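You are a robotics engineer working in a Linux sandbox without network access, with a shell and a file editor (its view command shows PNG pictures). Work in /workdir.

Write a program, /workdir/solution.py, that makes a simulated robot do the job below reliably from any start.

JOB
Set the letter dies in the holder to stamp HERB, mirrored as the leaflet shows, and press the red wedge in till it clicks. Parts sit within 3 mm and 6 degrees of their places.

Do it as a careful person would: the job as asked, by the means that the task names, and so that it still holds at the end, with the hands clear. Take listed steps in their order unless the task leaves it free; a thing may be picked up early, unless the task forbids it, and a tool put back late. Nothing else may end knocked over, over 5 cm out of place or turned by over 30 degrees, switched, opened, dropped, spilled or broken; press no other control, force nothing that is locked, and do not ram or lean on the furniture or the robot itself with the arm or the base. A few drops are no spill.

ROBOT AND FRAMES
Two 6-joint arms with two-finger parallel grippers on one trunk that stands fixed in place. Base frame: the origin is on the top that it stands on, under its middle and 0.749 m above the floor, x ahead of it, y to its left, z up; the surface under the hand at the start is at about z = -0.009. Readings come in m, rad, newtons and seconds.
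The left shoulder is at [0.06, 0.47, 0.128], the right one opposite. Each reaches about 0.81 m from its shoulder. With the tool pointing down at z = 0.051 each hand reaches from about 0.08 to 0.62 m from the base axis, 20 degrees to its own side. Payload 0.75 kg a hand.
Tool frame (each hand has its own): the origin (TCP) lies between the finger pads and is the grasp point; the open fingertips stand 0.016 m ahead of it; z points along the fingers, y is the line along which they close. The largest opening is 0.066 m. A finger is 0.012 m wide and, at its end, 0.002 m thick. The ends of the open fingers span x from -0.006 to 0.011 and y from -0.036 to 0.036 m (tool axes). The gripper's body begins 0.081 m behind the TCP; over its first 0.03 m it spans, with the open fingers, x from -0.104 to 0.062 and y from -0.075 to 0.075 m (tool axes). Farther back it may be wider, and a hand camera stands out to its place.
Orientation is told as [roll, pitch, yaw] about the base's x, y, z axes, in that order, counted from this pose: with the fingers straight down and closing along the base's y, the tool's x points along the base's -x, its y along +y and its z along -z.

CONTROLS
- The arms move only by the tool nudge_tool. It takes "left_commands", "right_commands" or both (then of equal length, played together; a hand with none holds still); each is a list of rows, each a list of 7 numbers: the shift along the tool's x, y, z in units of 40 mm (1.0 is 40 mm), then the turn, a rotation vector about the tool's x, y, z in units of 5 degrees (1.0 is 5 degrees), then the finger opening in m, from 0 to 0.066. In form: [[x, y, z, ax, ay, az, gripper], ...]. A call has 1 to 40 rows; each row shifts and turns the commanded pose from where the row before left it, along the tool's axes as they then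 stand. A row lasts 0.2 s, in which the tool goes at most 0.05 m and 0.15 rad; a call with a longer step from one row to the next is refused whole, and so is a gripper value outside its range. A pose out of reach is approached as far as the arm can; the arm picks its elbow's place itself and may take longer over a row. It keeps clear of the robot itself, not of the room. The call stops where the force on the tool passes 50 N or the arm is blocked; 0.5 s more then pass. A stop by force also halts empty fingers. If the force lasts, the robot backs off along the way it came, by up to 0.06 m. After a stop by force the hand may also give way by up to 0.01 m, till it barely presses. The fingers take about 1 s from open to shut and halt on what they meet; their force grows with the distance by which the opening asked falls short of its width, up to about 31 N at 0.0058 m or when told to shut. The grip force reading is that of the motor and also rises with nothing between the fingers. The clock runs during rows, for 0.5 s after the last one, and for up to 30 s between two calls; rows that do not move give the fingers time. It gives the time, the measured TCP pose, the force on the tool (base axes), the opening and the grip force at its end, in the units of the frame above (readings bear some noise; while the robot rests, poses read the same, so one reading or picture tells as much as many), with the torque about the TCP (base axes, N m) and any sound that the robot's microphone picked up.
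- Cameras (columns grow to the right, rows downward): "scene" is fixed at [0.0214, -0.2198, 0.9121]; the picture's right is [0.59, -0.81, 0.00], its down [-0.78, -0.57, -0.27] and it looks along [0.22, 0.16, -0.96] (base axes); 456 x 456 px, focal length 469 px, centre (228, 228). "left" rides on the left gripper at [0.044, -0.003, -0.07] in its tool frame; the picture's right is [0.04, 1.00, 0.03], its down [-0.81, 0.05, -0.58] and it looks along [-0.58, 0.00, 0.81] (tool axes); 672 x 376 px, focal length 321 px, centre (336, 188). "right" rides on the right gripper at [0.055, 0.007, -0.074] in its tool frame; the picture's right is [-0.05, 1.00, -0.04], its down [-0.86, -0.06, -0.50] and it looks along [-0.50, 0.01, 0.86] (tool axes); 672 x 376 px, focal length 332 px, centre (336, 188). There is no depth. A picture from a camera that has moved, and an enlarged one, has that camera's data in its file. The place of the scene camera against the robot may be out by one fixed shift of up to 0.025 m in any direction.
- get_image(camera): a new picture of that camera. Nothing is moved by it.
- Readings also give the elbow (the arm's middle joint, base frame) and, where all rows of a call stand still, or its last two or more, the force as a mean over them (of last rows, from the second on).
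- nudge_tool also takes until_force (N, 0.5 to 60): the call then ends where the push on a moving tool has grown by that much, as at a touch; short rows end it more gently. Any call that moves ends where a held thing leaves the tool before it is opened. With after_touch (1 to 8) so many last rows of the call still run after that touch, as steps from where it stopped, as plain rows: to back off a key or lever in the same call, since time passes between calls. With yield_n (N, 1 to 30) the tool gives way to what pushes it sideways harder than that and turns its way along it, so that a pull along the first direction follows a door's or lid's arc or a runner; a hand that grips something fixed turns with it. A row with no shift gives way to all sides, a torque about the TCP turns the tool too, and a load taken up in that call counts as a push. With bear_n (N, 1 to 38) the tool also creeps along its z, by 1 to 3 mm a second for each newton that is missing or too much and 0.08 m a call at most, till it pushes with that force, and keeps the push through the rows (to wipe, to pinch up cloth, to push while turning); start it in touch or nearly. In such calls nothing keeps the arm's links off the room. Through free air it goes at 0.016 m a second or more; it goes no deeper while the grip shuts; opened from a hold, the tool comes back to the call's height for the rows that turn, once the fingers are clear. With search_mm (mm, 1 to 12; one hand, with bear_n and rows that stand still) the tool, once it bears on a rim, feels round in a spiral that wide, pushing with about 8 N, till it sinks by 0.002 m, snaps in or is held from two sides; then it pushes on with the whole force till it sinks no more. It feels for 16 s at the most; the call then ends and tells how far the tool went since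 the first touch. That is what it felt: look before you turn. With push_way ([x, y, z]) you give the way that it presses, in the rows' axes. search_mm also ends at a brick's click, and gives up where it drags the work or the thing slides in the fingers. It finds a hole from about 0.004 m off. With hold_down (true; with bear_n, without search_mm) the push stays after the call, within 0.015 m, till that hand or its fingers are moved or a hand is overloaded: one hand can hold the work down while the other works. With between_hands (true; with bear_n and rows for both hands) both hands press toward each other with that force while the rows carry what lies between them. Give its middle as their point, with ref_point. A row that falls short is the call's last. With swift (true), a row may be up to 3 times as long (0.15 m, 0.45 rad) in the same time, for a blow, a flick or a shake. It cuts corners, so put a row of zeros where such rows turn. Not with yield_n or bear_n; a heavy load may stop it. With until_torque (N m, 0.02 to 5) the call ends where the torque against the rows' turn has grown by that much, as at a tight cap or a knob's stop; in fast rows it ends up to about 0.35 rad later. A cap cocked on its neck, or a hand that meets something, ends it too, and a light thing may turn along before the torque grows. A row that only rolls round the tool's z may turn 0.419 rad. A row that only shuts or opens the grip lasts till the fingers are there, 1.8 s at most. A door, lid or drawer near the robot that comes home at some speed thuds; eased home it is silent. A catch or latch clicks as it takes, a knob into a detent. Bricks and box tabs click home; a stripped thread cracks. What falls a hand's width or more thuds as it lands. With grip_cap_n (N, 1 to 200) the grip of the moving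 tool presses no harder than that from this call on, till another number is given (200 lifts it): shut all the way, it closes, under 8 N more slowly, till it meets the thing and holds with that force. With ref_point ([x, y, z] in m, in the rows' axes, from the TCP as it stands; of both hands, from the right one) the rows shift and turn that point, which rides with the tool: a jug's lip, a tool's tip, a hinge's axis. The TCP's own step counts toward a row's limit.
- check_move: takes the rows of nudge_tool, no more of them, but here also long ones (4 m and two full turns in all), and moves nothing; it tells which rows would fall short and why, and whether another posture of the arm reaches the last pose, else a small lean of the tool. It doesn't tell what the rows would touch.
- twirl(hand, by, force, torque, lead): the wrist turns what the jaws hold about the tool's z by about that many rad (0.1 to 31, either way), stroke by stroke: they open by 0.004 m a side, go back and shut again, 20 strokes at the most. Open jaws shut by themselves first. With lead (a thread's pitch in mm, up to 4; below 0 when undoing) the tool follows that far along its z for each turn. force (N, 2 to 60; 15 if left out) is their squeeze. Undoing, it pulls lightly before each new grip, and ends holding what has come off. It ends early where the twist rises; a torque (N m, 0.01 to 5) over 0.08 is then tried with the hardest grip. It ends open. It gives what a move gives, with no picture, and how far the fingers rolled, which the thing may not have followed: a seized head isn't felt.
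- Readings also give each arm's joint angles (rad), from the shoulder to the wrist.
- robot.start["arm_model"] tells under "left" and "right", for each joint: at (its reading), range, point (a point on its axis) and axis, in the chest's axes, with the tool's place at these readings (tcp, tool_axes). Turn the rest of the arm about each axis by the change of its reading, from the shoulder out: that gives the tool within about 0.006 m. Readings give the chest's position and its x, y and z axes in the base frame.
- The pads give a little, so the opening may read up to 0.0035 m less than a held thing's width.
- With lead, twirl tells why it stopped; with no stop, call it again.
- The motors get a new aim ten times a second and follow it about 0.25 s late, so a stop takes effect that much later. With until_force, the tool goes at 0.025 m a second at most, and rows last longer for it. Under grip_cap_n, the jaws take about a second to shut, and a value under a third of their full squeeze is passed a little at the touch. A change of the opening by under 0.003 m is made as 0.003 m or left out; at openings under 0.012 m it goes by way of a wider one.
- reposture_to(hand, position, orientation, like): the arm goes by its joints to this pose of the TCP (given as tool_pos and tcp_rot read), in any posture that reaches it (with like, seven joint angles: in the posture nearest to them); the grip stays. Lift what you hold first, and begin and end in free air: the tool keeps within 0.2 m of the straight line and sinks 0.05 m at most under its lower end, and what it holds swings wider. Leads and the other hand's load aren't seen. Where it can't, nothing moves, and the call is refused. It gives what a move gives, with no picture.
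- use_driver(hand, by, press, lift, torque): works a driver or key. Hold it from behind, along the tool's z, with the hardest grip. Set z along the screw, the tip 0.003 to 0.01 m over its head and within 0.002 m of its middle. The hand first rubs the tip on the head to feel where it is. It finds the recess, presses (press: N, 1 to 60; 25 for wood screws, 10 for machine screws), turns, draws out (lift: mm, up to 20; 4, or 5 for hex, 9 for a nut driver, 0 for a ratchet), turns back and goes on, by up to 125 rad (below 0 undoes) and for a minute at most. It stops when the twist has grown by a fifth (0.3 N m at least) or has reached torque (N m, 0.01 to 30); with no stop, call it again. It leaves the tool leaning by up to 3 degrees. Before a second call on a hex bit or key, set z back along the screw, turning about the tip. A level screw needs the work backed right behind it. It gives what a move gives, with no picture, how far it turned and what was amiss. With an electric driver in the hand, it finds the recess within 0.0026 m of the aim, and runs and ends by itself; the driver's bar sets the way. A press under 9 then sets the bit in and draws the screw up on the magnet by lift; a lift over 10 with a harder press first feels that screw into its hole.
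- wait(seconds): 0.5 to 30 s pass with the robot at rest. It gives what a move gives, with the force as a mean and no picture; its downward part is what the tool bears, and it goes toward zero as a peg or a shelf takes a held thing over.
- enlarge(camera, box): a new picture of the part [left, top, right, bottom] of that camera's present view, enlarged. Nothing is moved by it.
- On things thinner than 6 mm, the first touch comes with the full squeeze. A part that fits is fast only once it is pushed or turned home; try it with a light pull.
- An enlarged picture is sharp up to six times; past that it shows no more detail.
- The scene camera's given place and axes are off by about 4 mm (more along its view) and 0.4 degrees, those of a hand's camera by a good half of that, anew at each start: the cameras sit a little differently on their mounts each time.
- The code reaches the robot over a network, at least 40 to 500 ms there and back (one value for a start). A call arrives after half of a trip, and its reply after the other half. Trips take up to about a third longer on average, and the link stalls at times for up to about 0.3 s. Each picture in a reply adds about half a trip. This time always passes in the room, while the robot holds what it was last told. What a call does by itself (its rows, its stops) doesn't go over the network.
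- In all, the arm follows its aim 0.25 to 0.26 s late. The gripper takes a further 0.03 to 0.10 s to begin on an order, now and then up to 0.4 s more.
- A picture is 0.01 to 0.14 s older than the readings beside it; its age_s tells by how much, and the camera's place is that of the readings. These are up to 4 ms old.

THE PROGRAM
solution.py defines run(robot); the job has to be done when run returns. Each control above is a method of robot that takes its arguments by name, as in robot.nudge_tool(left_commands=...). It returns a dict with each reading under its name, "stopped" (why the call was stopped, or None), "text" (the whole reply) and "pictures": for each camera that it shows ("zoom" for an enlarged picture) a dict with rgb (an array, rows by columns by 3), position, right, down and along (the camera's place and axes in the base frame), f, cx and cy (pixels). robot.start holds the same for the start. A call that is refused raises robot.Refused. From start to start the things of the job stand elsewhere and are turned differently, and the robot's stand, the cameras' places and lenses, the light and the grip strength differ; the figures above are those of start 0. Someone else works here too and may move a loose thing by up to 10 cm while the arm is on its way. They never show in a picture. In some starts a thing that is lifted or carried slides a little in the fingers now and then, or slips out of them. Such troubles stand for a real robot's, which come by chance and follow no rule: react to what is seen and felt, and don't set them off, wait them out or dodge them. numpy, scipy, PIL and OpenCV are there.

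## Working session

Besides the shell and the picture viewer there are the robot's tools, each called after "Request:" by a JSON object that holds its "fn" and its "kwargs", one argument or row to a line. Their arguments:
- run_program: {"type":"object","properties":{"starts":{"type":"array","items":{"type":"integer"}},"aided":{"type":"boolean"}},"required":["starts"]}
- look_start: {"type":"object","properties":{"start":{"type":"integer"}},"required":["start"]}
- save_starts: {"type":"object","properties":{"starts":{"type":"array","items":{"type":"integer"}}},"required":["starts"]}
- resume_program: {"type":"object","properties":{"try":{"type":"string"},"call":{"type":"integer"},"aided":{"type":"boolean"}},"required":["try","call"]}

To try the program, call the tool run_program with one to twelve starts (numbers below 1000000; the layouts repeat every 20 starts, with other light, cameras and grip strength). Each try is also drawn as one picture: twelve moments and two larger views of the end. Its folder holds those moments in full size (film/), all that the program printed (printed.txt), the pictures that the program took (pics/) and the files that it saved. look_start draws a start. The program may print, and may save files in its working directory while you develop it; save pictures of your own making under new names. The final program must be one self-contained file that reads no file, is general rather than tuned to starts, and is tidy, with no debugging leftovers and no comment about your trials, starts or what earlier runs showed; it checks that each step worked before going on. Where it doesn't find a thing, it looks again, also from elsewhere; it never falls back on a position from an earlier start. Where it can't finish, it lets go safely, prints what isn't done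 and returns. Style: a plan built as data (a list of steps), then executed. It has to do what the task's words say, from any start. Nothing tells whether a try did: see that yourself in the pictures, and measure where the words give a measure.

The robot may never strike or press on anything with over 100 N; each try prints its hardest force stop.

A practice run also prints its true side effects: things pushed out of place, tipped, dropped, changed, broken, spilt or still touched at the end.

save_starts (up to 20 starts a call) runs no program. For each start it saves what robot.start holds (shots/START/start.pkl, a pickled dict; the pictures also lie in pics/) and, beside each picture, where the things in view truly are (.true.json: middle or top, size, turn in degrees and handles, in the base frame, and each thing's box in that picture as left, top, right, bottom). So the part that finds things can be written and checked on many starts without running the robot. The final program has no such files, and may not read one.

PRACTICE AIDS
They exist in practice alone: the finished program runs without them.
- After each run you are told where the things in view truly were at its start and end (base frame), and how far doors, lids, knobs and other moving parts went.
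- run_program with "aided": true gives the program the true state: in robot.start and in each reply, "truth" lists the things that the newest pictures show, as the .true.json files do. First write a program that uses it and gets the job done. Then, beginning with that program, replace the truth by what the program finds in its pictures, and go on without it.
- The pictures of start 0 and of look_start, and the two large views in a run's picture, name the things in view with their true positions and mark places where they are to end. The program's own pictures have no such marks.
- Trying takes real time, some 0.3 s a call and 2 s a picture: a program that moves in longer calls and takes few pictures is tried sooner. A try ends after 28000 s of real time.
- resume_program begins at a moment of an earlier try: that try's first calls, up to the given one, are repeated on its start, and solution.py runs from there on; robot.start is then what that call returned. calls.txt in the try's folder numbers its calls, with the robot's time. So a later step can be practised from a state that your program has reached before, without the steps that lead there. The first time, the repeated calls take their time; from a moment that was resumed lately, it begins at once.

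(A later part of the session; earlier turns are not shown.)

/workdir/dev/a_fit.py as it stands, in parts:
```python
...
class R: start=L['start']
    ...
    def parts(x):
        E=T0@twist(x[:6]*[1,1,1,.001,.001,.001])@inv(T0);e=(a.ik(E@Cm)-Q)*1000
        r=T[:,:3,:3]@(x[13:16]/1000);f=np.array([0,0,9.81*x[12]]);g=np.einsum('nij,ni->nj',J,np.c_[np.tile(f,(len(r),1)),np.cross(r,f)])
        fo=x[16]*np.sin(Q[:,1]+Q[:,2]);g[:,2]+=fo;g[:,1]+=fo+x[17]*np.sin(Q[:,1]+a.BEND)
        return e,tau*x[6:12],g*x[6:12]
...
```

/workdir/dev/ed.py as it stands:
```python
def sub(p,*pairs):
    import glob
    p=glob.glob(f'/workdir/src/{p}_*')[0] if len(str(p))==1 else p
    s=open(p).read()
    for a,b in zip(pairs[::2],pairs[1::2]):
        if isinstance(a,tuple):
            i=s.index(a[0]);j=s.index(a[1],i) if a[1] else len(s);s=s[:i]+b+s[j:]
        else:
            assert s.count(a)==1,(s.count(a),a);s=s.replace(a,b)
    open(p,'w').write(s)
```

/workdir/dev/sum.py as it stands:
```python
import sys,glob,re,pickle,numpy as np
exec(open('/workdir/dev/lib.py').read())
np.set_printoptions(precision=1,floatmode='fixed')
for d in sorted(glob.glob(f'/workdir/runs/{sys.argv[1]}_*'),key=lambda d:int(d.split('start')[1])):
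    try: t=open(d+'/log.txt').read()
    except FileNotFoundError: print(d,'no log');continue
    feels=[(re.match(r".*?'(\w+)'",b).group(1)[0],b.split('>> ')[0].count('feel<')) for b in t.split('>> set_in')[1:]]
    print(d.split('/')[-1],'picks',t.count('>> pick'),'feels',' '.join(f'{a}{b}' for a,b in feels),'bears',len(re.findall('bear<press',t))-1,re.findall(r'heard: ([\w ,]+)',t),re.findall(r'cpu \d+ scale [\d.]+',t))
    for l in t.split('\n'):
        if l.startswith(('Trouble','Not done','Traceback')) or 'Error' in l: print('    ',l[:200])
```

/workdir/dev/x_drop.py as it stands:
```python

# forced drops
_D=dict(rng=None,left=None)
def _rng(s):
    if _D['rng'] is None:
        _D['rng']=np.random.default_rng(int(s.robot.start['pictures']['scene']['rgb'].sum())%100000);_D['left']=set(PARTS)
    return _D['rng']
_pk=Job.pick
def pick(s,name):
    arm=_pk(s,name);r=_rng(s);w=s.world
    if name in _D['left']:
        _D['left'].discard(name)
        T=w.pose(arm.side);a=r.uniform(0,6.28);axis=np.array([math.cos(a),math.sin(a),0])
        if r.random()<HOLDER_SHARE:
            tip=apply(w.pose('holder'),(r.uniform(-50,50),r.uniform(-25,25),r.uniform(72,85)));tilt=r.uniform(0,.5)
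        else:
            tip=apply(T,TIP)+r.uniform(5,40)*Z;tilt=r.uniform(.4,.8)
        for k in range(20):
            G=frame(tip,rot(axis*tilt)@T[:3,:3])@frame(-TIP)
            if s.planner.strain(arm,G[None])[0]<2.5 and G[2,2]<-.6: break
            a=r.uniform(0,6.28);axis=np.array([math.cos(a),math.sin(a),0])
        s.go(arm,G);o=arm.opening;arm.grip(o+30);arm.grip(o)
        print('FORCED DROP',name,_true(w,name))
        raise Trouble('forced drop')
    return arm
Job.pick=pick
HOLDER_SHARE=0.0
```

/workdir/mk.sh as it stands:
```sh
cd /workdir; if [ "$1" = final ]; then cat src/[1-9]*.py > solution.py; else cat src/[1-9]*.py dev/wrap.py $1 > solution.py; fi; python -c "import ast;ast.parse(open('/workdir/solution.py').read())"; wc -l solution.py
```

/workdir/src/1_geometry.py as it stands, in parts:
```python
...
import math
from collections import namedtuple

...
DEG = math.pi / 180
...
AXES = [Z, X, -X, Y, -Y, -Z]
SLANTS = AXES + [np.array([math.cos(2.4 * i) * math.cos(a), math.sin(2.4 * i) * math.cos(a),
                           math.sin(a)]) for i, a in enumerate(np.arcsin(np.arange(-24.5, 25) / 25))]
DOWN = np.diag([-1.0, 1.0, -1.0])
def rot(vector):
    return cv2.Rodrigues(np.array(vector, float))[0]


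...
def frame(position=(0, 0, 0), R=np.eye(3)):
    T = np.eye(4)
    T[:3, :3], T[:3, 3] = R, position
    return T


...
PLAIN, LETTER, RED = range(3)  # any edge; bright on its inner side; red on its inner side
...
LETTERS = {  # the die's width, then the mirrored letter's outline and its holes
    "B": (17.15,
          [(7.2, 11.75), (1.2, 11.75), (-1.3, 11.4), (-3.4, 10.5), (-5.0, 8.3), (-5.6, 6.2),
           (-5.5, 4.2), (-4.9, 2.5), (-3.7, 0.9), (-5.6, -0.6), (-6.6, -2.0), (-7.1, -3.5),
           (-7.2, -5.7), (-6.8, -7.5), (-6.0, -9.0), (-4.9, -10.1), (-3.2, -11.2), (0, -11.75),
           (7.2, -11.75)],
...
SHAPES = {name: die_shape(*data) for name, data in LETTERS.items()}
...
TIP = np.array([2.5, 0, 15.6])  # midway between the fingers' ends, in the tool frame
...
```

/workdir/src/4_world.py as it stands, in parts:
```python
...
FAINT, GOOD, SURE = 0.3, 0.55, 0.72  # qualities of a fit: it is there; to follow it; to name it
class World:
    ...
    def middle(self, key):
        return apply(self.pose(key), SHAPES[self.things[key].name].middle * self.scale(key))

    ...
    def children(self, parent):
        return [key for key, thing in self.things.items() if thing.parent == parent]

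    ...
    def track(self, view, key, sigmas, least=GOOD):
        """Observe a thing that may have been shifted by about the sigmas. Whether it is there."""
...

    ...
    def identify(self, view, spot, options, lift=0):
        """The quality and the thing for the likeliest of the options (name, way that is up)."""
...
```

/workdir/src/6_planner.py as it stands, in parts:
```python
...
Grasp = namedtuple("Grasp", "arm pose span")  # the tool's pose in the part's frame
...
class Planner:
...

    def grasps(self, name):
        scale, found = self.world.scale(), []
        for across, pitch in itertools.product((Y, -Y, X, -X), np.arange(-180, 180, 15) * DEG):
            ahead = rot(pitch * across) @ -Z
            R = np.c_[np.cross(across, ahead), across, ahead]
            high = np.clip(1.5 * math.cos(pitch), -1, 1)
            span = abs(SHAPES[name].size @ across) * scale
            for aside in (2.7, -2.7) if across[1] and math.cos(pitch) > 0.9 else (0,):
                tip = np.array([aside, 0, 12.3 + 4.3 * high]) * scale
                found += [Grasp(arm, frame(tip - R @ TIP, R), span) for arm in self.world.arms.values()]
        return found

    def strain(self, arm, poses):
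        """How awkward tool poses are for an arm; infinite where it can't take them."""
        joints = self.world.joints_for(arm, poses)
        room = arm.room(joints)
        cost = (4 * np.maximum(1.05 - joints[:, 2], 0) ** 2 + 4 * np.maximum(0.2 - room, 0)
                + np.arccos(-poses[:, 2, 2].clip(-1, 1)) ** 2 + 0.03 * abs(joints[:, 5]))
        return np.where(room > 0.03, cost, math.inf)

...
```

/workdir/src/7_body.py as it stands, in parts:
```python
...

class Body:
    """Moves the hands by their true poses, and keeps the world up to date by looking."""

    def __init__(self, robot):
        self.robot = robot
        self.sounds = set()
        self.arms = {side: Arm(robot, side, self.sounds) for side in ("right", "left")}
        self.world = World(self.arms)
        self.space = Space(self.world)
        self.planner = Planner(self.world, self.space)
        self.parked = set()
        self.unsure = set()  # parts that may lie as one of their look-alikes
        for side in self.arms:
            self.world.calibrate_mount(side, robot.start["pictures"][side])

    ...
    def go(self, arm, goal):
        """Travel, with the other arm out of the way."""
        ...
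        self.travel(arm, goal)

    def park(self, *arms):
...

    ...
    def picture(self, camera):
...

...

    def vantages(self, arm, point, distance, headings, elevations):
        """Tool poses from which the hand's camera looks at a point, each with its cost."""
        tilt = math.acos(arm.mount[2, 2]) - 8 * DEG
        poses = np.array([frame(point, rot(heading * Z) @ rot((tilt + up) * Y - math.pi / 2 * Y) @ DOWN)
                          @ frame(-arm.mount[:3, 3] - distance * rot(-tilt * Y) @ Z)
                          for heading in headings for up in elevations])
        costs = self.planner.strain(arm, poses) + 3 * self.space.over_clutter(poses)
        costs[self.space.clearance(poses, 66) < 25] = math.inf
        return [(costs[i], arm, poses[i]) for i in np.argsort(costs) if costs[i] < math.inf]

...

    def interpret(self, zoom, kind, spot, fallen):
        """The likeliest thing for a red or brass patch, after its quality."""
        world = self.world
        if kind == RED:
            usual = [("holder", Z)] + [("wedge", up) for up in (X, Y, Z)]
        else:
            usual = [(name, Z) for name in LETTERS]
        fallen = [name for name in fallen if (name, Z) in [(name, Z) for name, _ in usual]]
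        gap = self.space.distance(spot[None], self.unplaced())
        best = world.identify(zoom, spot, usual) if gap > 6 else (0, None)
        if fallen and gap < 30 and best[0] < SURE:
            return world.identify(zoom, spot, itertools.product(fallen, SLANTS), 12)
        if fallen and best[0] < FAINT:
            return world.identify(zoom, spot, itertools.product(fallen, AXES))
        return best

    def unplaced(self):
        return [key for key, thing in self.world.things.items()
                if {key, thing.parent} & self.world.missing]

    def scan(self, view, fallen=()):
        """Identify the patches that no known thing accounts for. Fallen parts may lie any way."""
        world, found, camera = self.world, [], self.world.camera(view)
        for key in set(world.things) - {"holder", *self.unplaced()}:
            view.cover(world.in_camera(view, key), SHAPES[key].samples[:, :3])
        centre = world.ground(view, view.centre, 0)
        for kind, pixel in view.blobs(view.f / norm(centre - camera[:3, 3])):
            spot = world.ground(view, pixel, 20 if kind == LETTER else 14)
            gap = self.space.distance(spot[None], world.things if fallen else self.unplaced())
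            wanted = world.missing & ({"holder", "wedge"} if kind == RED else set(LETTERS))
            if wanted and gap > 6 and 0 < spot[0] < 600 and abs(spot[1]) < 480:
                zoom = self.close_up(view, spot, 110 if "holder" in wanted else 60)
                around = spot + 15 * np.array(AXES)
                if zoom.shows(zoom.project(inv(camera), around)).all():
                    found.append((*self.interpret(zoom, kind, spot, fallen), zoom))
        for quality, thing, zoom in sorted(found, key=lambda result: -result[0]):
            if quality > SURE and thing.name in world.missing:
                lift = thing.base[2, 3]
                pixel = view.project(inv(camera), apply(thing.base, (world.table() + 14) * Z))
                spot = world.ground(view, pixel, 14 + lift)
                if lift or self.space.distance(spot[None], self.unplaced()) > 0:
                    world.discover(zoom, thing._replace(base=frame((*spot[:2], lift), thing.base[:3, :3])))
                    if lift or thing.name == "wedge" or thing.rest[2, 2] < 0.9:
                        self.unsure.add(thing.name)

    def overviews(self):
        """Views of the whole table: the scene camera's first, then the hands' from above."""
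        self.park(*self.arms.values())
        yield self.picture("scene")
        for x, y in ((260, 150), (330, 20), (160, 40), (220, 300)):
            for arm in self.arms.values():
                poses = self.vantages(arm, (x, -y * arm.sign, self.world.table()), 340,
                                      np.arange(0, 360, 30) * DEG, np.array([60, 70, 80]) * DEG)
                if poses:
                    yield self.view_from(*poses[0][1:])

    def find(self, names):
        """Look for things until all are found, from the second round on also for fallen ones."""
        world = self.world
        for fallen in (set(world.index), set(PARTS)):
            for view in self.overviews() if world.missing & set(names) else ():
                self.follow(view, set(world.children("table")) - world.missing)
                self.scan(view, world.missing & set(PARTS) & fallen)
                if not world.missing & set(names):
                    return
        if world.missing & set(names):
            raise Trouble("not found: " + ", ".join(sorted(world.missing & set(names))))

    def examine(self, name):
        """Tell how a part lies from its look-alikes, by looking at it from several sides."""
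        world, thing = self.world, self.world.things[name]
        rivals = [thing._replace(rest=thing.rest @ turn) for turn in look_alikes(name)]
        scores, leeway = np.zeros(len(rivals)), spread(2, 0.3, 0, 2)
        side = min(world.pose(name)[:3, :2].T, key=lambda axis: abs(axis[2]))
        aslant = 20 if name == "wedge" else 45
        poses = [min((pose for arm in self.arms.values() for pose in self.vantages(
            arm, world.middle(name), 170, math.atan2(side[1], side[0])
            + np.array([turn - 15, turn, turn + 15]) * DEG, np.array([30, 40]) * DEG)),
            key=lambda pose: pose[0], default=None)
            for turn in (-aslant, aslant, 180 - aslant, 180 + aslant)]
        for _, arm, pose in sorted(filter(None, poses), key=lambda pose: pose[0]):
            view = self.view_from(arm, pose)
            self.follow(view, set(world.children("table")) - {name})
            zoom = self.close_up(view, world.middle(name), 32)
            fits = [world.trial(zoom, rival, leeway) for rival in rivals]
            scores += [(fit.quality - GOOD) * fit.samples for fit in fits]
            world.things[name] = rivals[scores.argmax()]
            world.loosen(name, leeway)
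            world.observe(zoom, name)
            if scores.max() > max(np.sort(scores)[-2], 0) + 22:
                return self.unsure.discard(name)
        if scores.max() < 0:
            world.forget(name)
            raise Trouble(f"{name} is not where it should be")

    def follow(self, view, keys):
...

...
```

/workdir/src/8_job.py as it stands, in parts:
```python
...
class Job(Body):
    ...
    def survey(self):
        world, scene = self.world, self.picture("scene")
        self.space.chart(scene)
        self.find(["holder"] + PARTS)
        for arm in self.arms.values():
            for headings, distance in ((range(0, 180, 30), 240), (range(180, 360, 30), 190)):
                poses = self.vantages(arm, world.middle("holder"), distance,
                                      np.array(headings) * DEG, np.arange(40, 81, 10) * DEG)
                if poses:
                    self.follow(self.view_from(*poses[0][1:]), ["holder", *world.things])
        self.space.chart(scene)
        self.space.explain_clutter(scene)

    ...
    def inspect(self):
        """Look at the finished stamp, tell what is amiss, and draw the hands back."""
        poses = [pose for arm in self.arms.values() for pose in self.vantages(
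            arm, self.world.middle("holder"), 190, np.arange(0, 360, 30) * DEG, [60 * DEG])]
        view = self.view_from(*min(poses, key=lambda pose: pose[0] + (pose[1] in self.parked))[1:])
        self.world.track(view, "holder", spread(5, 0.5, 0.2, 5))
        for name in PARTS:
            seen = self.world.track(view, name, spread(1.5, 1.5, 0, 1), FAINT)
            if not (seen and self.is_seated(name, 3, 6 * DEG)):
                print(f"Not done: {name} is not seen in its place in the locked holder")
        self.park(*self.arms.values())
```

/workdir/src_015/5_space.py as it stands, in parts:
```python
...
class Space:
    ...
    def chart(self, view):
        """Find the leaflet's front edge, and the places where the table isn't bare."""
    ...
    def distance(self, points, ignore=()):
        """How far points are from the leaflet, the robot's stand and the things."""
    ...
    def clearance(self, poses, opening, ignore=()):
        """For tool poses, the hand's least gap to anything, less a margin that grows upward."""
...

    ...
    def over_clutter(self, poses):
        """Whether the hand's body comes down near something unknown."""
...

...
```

View /workdir/runs/018_start16/film.png

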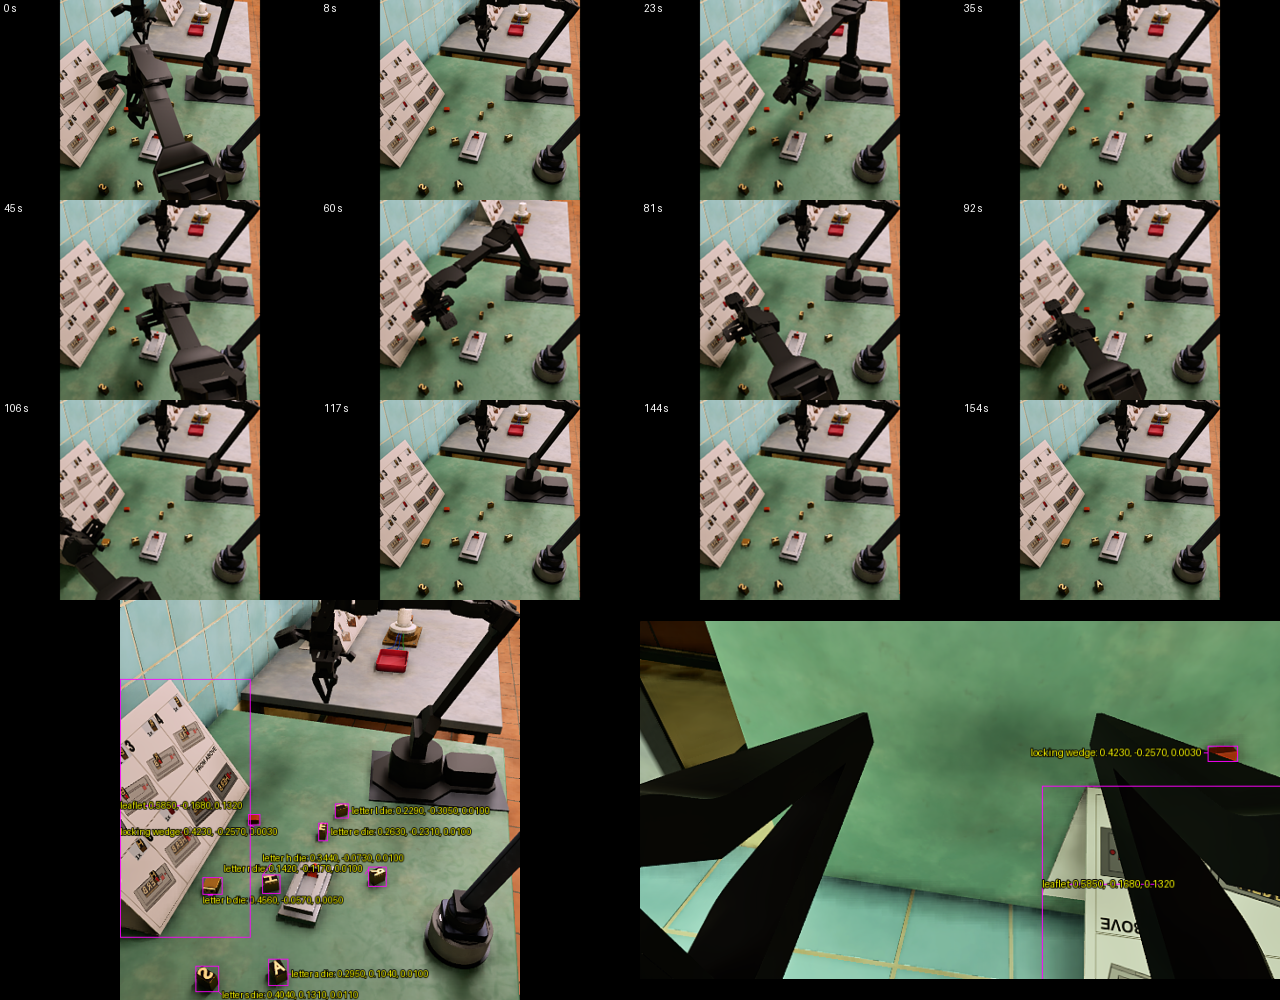

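```bash
cd /workdir && cat > /tmp/e.py <<'EOF'
exec(open('/workdir/dev/ed.py').read())
sub(6,('    def grasps','    def strain'),'''    def grasps(self, name):
        shape, scale, found = SHAPES[name], self.world.scale(), []
        for across, pitch in itertools.product(AXES, np.arange(-180, 180, 15) * DEG):
            ahead = rot(pitch * across) @ (X if across[2] else -Z)
            R = np.c_[np.cross(across, ahead), across, ahead]
            height = shape.middle[2] if across[2] else 12.3 - 4.3 * np.clip(1.5 * ahead[2], -1, 1)
            for aside in (2.7, -2.7) if across[1] and ahead[2] < -0.9 else (0,):
                pose = frame(np.array([aside, 0, height]) * scale - R @ TIP, R)
                found += [Grasp(arm, pose, abs(shape.size @ across) * scale)
                          for arm in self.world.arms.values()]
        return found

''')
sub(7,('    def interpret','    def unplaced'),'''    def interpret(self, zoom, spot, usual, fallen):
        """The quality and the thing for a patch: a usual sight, or one of the fallen parts."""
        world, gap = self.world, self.space.distance(spot[None], self.unplaced())
        results = [world.identify(zoom, spot, usual) if gap > 0 else (0, None)]
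        if fallen and gap > 0 and results[0][0] < FAINT:
            results.append(world.identify(zoom, spot, itertools.product(fallen, AXES)))
        if fallen and gap < 30 and results[0][0] < SURE:
            quality, thing = world.identify(zoom, spot, itertools.product(fallen, SLANTS), 12)
            results.append((quality - 0.04, thing))
        return max(results, key=lambda result: result[0])

''',
'''            wanted = world.missing & ({"holder", "wedge"} if kind == RED else set(LETTERS))
''','''            wanted = world.missing & {name for name, _ in self.SIGHTS[kind]}
''',
'self.interpret(zoom, kind, spot, fallen)','self.interpret(zoom, spot, self.SIGHTS[kind], wanted & set(fallen))',
'''    def __init__(self, robot):
''','''    SIGHTS = {RED: [("holder", Z), ("wedge", X), ("wedge", Y), ("wedge", Z)],
              LETTER: [(name, Z) for name in LETTERS]}  # by a patch's kind: name, way that is up

    def __init__(self, robot):
''',
'''        for side in self.arms:
            self.world.calibrate''','''        self.outlooks = deque([(None, None)] + [
            (arm, (x, -y * arm.sign, 0)) for x, y in ((260, 150), (330, 20), (160, 40), (220, 300))
            for arm in self.arms.values()])
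        for side in self.arms:
            self.world.calibrate''',
('    def overviews','    def find'),'''    def overviews(self):
        """Views of the whole table: the scene camera's, and the hands' from above."""
        for arm, point in list(self.outlooks):
            if arm is None:
                self.park(*self.arms.values())
                yield self.picture("scene")
            else:
                for vantage in self.vantages([arm], point, 340, range(0, 360, 30), (60, 70, 80))[:1]:
                    yield self.view_from(vantage)

''',
('    def vantages','    def interpret'),'''    def vantages(self, arms, point, distance, headings, elevations):
        """Where a hand's camera can look at a point from (angles in degrees), the best first."""
        found = []
        for arm in arms:
            tilt = math.acos(arm.mount[2, 2]) - 8 * DEG
            back = frame(-arm.mount[:3, 3] - distance * rot(-tilt * Y) @ Z)
            poses = np.array([
                frame(point, rot(heading * DEG * Z) @ rot((tilt + (up - 90) * DEG) * Y) @ DOWN) @ back
                for heading in headings for up in elevations])
            costs = self.planner.strain(arm, poses) + 3 * self.space.over_clutter(poses)
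            costs[self.space.clearance(poses, 66) < 25] = math.inf
            found += [Vantage(cost, arm, pose) for cost, pose in zip(costs, poses) if cost < math.inf]
        return sorted(found, key=lambda vantage: vantage.cost)

    def view_from(self, vantage):
        if not self.world.children(vantage.arm.side):
            vantage.arm.opening = 66
        self.go(vantage.arm, vantage.pose)
        return self.picture(vantage.arm.side)

''',
'''class Body:''','''Vantage = namedtuple("Vantage", "cost arm pose")


class Body:''',
("        aslant = 20",'            self.follow(view, set(world.children("table")) - {name})'),'''        heading, aslant = math.atan2(side[1], side[0]) / DEG, 20 if name == "wedge" else 45
        vantages = []
        for turn in heading + np.array([-aslant, aslant, 180 - aslant, 180 + aslant]):
            vantages += self.vantages(self.arms.values(), world.middle(name), 170,
                                      (turn - 15, turn, turn + 15), (30, 40))[:1]
        for vantage in sorted(vantages, key=lambda vantage: vantage.cost):
            view = self.view_from(vantage)
''',
'''        if scores.max() < 0:
''','''        if scores.max() < 0:
            self.outlooks.rotate(-1)
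''')
sub(1,'import namedtuple','import deque, namedtuple')
sub(8,('''                poses = self.vantages(arm, world.middle("holder")''','''        self.space.chart(scene)
        self.space.explain'''),'''                for vantage in self.vantages([arm], world.middle("holder"), distance, headings,
                                             range(40, 81, 10))[:1]:
                    self.follow(self.view_from(vantage), ["holder", *world.things])
''',
('        poses = [pose for arm in self.arms.values() for pose in self.vantages(','        self.world.track(view, "holder"'),'''        view = self.view_from(self.vantages(self.arms.values(), self.world.middle("holder"), 190,
                                            range(0, 360, 30), (60, 70))[0])
''')
EOF
python /tmp/e.py; sed -i 's/^HOLDER_SHARE=.*/HOLDER_SHARE=1.0/' dev/x_drop.py; sh mk.sh dev/x_drop.py
```

```text
1612 solution.py
```

Request:
{"fn": "run_program", "kwargs": {
  "starts": [1,2,3,8,11,12],
  "aided": true
}}

```text
start 1: the program ran to its end; ended at 855 s after 450 calls; force stops 0; side effects: none; picture: runs/019_start1/film.png
truly, at the start (base frame, m): letter b die middle [0.282, 0.154, 0.006], turned -93.0 degrees; letter r die middle [0.459, -0.047, 0.006], turned 162.0 degrees; letter e die middle [0.379, -0.171, 0.006], turned -81.0 degrees; letter h die middle [0.168, 0.001, 0.006], turned -169.0 degrees; locking wedge middle [0.414, 0.084, -0.001], turned -132.0 degrees; letter a die middle [0.339, 0.191, 0.007], turned -56.0 degrees; letter s die middle [0.373, 0.256, 0.006], turned 117.0 degrees; die holder middle [0.332, -0.02, 0.005], turned -105.0 degrees; letter l die middle [0.311, -0.249, 0.006], turned -108.0 degrees; herb soap bar middle [0.454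, 0.298, 0.01], turned -106.0 degrees; leaflet middle [0.639, -0.077, 0.128], turned -90.0 degrees
truly, at the end (base frame, m): letter b die middle [0.341, 0.013, 0.021], turned -105.0 degrees; letter r die middle [0.336, -0.004, 0.021], turned -105.0 degrees; letter e die middle [0.332, -0.02, 0.021], turned -105.0 degrees; letter h die middle [0.327, -0.037, 0.021], turned -105.0 degrees; locking wedge middle [0.323, -0.055, 0.019], turned 75.0 degrees; letter l die middle [0.311, -0.249, 0.006], turned -108.0 degrees; letter s die middle [0.373, 0.256, 0.006], turned 117.0 degrees; herb soap bar middle [0.454, 0.298, 0.01], turned -106.0 degrees; letter a die middle [0.339, 0.191, 0.007], turned -56.0 degrees

start 2: the program ran to its end; ended at 844 s after 424 calls; force stops 0; side effects: none; picture: runs/019_start2/film.png
truly, at the start (base frame, m): letter b die middle [0.279, 0.038, 0.004], turned 26.0 degrees; letter r die middle [0.274, -0.253, 0.004], turned 34.0 degrees; letter e die middle [0.108, -0.107, 0.004], turned 38.0 degrees; letter h die middle [0.177, -0.261, 0.004], turned 17.0 degrees; locking wedge middle [0.204, -0.363, -0.003], turned -9.0 degrees; letter l die middle [0.173, -0.317, 0.004], turned -88.0 degrees; herb soap bar middle [0.477, 0.186, 0.008], turned -49.0 degrees; leaflet middle [0.541, -0.213, 0.123], turned -87.0 degrees; die holder middle [0.316, -0.116, 0.003], turned -120.0 degrees
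truly, at the end (base frame, m): letter b die middle [0.332, -0.084, 0.018], turned -120.0 degrees; letter r die middle [0.324, -0.099, 0.018], turned -120.0 degrees; letter e die middle [0.316, -0.114, 0.018], turned -120.0 degrees; letter h die middle [0.307, -0.128, 0.018], turned 60.0 degrees; locking wedge middle [0.298, -0.144, 0.017], turned 59.0 degrees; letter l die middle [0.173, -0.317, 0.004], turned -88.0 degrees; leaflet middle [0.541, -0.213, 0.123], turned -87.0 degrees; herb soap bar middle [0.477, 0.186, 0.008], turned -49.0 degrees; die holder middle [0.316, -0.113, 0.003], turned -120.0 degrees; letter a die middle [0.266, 0.099, 0.004], turned -93.0 degrees

start 3: the program ran to its end; ended at 1035 s after 442 calls; force stops 0; side effects: none; picture: runs/019_start3/film.png
truly, at the start (base frame, m): letter b die middle [0.23, -0.141, 0.007], turned -151.0 degrees; letter r die middle [0.166, 0.123, 0.007], turned 57.0 degrees; letter e die middle [0.283, -0.133, 0.007], turned 101.0 degrees; letter h die middle [0.136, -0.047, 0.007], turned 32.0 degrees; locking wedge middle [0.2, 0.023, 0.0], turned 13.0 degrees; die holder middle [0.31, 0.001, 0.007], turned -82.0 degrees; leaflet middle [0.487, -0.057, 0.128], turned -85.0 degrees; letter a die middle [0.228, 0.216, 0.008], turned -93.0 degrees; letter s die middle [0.278, 0.257, 0.007], turned 102.0 degrees; letter l die middle [0.238, -0.292, 0.006], turned -131.0 degrees; herb soap bar middle [0.411, 0.385, 0.012], turned -15.0 degrees
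truly, at the end (base frame, m): letter b die middle [0.305, 0.037, 0.023], turned -82.0 degrees; letter r die middle [0.308, 0.018, 0.023], turned -81.0 degrees; letter e die middle [0.301, 0.026, 0.052], turned 98.0 degrees; letter h die middle [0.136, -0.047, 0.007], turned 32.0 degrees; locking wedge middle [0.2, 0.023, 0.0], turned 13.0 degrees; herb soap bar middle [0.411, 0.385, 0.012], turned -15.0 degrees; letter l die middle [0.238, -0.292, 0.006], turned -131.0 degrees; letter s die middle [0.278, 0.257, 0.007], turned 102.0 degrees; letter a die middle [0.228, 0.216, 0.008], turned -93.0 degrees

start 8: the program ran to its end; ended at 901 s after 429 calls; force stops 0; side effects: none; picture: runs/019_start8/film.png
truly, at the start (base frame, m): letter b die middle [0.186, 0.057, 0.011], turned 121.0 degrees; letter r die middle [0.082, -0.244, 0.011], turned 41.0 degrees; letter e die middle [0.339, -0.104, 0.011], turned 18.0 degrees; letter h die middle [0.157, -0.115, 0.011], turned 52.0 degrees; locking wedge middle [0.235, 0.057, 0.004], turned 75.0 degrees; letter s die middle [0.32, 0.049, 0.012], turned 70.0 degrees; die holder middle [0.254, -0.121, 0.011], turned -90.0 degrees; letter a die middle [0.251, 0.173, 0.011], turned -42.0 degrees; leaflet middle [0.504, -0.259, 0.13], turned -103.0 degrees; letter l die middle [0.223, -0.323, 0.011], turned -136.0 degrees; herb soap bar middle [0.442, 0.201, 0.015], turned -81.0 degrees
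truly, at the end (base frame, m): letter b die middle [0.253, -0.085, 0.026], turned -90.0 degrees; letter r die middle [0.254, -0.102, 0.026], turned -90.0 degrees; letter e die middle [0.254, -0.119, 0.026], turned -90.0 degrees; letter h die middle [0.254, -0.136, 0.026], turned 90.0 degrees; locking wedge middle [0.254, -0.154, 0.024], turned 90.0 degrees; letter l die middle [0.223, -0.323, 0.011], turned -136.0 degrees; leaflet middle [0.504, -0.259, 0.13], turned -103.0 degrees; letter a die middle [0.251, 0.173, 0.011], turned -42.0 degrees; herb soap bar middle [0.442, 0.201, 0.015], turned -81.0 degrees; die holder middle [0.254, -0.118, 0.011], turned -90.0 degrees

start 11: the program ran to its end; ended at 476 s after 191 calls; force stops 0; side effects: none; picture: runs/019_start11/film.png
truly, at the start (base frame, m): letter b die middle [0.138, 0.155, 0.007], turned -179.0 degrees; letter r die middle [0.283, -0.342, 0.007], turned 78.0 degrees; letter e die middle [0.198, -0.115, 0.007], turned -102.0 degrees; letter h die middle [0.103, 0.05, 0.007], turned -124.0 degrees; locking wedge middle [0.191, -0.002, 0.0], turned 17.0 degrees; die holder middle [0.281, -0.026, 0.006], turned -102.0 degrees; leaflet middle [0.482, -0.124, 0.13], turned -89.0 degrees; letter s die middle [0.272, 0.253, 0.008], turned 83.0 degrees; letter l die middle [0.317, -0.226, 0.008], turned -61.0 degrees; letter a die middle [0.168, 0.236, 0.007], turned -124.0 degrees; herb soap bar middle [0.439, 0.322, 0.011], turned -25.0 degrees
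truly, at the end (base frame, m): letter b die middle [0.299, -0.032, 0.033], turned 180.0 degrees; letter r die middle [0.283, -0.342, 0.007], turned 78.0 degrees; letter e die middle [0.198, -0.115, 0.007], turned -102.0 degrees; letter h die middle [0.103, 0.05, 0.007], turned -124.0 degrees; locking wedge middle [0.191, -0.002, 0.0], turned 17.0 degrees; letter s die middle [0.272, 0.253, 0.008], turned 83.0 degrees; letter l die middle [0.317, -0.226, 0.008], turned -61.0 degrees; letter a die middle [0.168, 0.236, 0.007], turned -124.0 degrees; leaflet middle [0.482, -0.124, 0.13], turned -89.0 degrees

start 12: the program ran to its end; ended at 522 s after 234 calls; force stops 0; side effects: none; picture: runs/019_start12/film.png
truly, at the start (base frame, m): letter b die middle [0.118, 0.007, 0.01], turned 145.0 degrees; letter r die middle [0.272, 0.015, 0.01], turned 93.0 degrees; letter e die middle [0.15, -0.132, 0.01], turned 94.0 degrees; letter h die middle [0.409, -0.027, 0.01], turned 116.0 degrees; locking wedge middle [0.45, -0.086, 0.004], turned -49.0 degrees; letter l die middle [0.35, -0.338, 0.012], turned -45.0 degrees; letter a die middle [0.298, 0.129, 0.01], turned -68.0 degrees; letter s die middle [0.375, 0.149, 0.011], turned 128.0 degrees; die holder middle [0.333, -0.095, 0.01], turned -87.0 degrees; herb soap bar middle [0.434, 0.309, 0.014], turned -26.0 degrees; leaflet middle [0.638, -0.129, 0.129], turned -72.0 degrees
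truly, at the end (base frame, m): letter b die middle [0.332, -0.06, 0.025], turned -87.0 degrees; letter r die middle [0.333, -0.077, 0.025], turned -87.0 degrees; letter e die middle [0.335, -0.099, 0.03], turned 94.0 degrees; letter h die middle [0.409, -0.027, 0.01], turned 116.0 degrees; locking wedge middle [0.45, -0.086, 0.004], turned -49.0 degrees; letter l die middle [0.35, -0.338, 0.012], turned -45.0 degrees; letter s die middle [0.375, 0.149, 0.011], turned 128.0 degrees; letter a die middle [0.298, 0.129, 0.01], turned -68.0 degrees; die holder middle [0.334, -0.093, 0.01], turned -87.0 degrees
```

```bash
cd /workdir && python dev/sum.py 019 2>&1 | head -150; wc -l src/*.py
```

```text
019_start1 picks 16 feels B6 R6 E6 H6 w13 bears 3 ['snap'] ['cpu 83 scale 0.982']
     Trouble: forced drop
     Trouble: forced drop
     Trouble: forced drop
     Trouble: forced drop
     Trouble: forced drop
019_start2 picks 16 feels B6 R6 E6 H6 w5 bears 1 ['snap'] ['cpu 94 scale 0.956']
     Trouble: forced drop
     Trouble: forced drop
     Trouble: forced drop
     Trouble: forced drop
     Trouble: forced drop
     Not done: wedge is not seen in its place in the locked holder
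019_start3 picks 15 feels B6 R6 bears -1 [] ['cpu 205 scale 1.020']
     Trouble: forced drop
     Trouble: B is not where it should be
     Trouble: B is not where it should be
     Trouble: B is not where it should be
     Trouble: B is not where it should be
     Trouble: B is not where it should be
     Trouble: B is not where it should be
     Trouble: B is not where it should be
     Trouble: B is not where it should be
     Trouble: B is not where it should be
     Trouble: forced drop
     Trouble: forced drop
     Trouble: not found: E
     Not done: insert E
     Not done: insert H
     Not done: insert wedge
     Not done: press wedge
     Not done: inspect 
019_start8 picks 15 feels B6 R6 E6 H6 w5 bears 3 ['snap'] ['cpu 88 scale 0.950']
     Trouble: forced drop
     Trouble: forced drop
     Trouble: R is not where it should be
     Trouble: forced drop
     Trouble: forced drop
     Trouble: forced drop
019_start11 picks 13 feels  bears -1 [] ['cpu 51 scale 0.987']
     Trouble: forced drop
     Trouble: B is not where it should be
     Trouble: B is not where it should be
     Trouble: B is not where it should be
     Trouble: B is not where it should be
     Trouble: B is not where it should be
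     Trouble: B is not where it should be
     Trouble: B is not where it should be
     Trouble: B is not where it should be
     Trouble: B is not where it should be
     Trouble: B is not where it should be
     Trouble: B is not where it should be
     Trouble: B is not where it should be
     Not done: insert B
     Not done: insert R
     Not done: insert E
     Not done: insert H
     Not done: insert wedge
     Not done: press wedge
     Not done: inspect 
019_start12 picks 16 feels B6 R6 bears -1 [] ['cpu 99 scale 0.962']
     Trouble: forced drop
     Trouble: forced drop
     Trouble: forced drop
     Trouble: E is not where it should be
     Trouble: there is no way to take hold of E
     Trouble: there is no way to take hold of E
     Trouble: there is no way to take hold of E
     Trouble: there is no way to take hold of E
     Trouble: there is no way to take hold of E
     Trouble: there is no way to take hold of E
     Trouble: there is no way to take hold of E
     Trouble: there is no way to take hold of E
     Trouble: there is no way to take hold of E
     Not done: insert E
     Not done: insert H
     Not done: insert wedge
     Not done: press wedge
     Not done: inspect 
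  265 src/1_geometry.py
  177 src/2_view.py
  130 src/3_arm.py
  239 src/4_world.py
  113 src/5_space.py
  106 src/6_planner.py
  222 src/7_body.py
  247 src/8_job.py
   12 src/9_run.py
 1511 total
```

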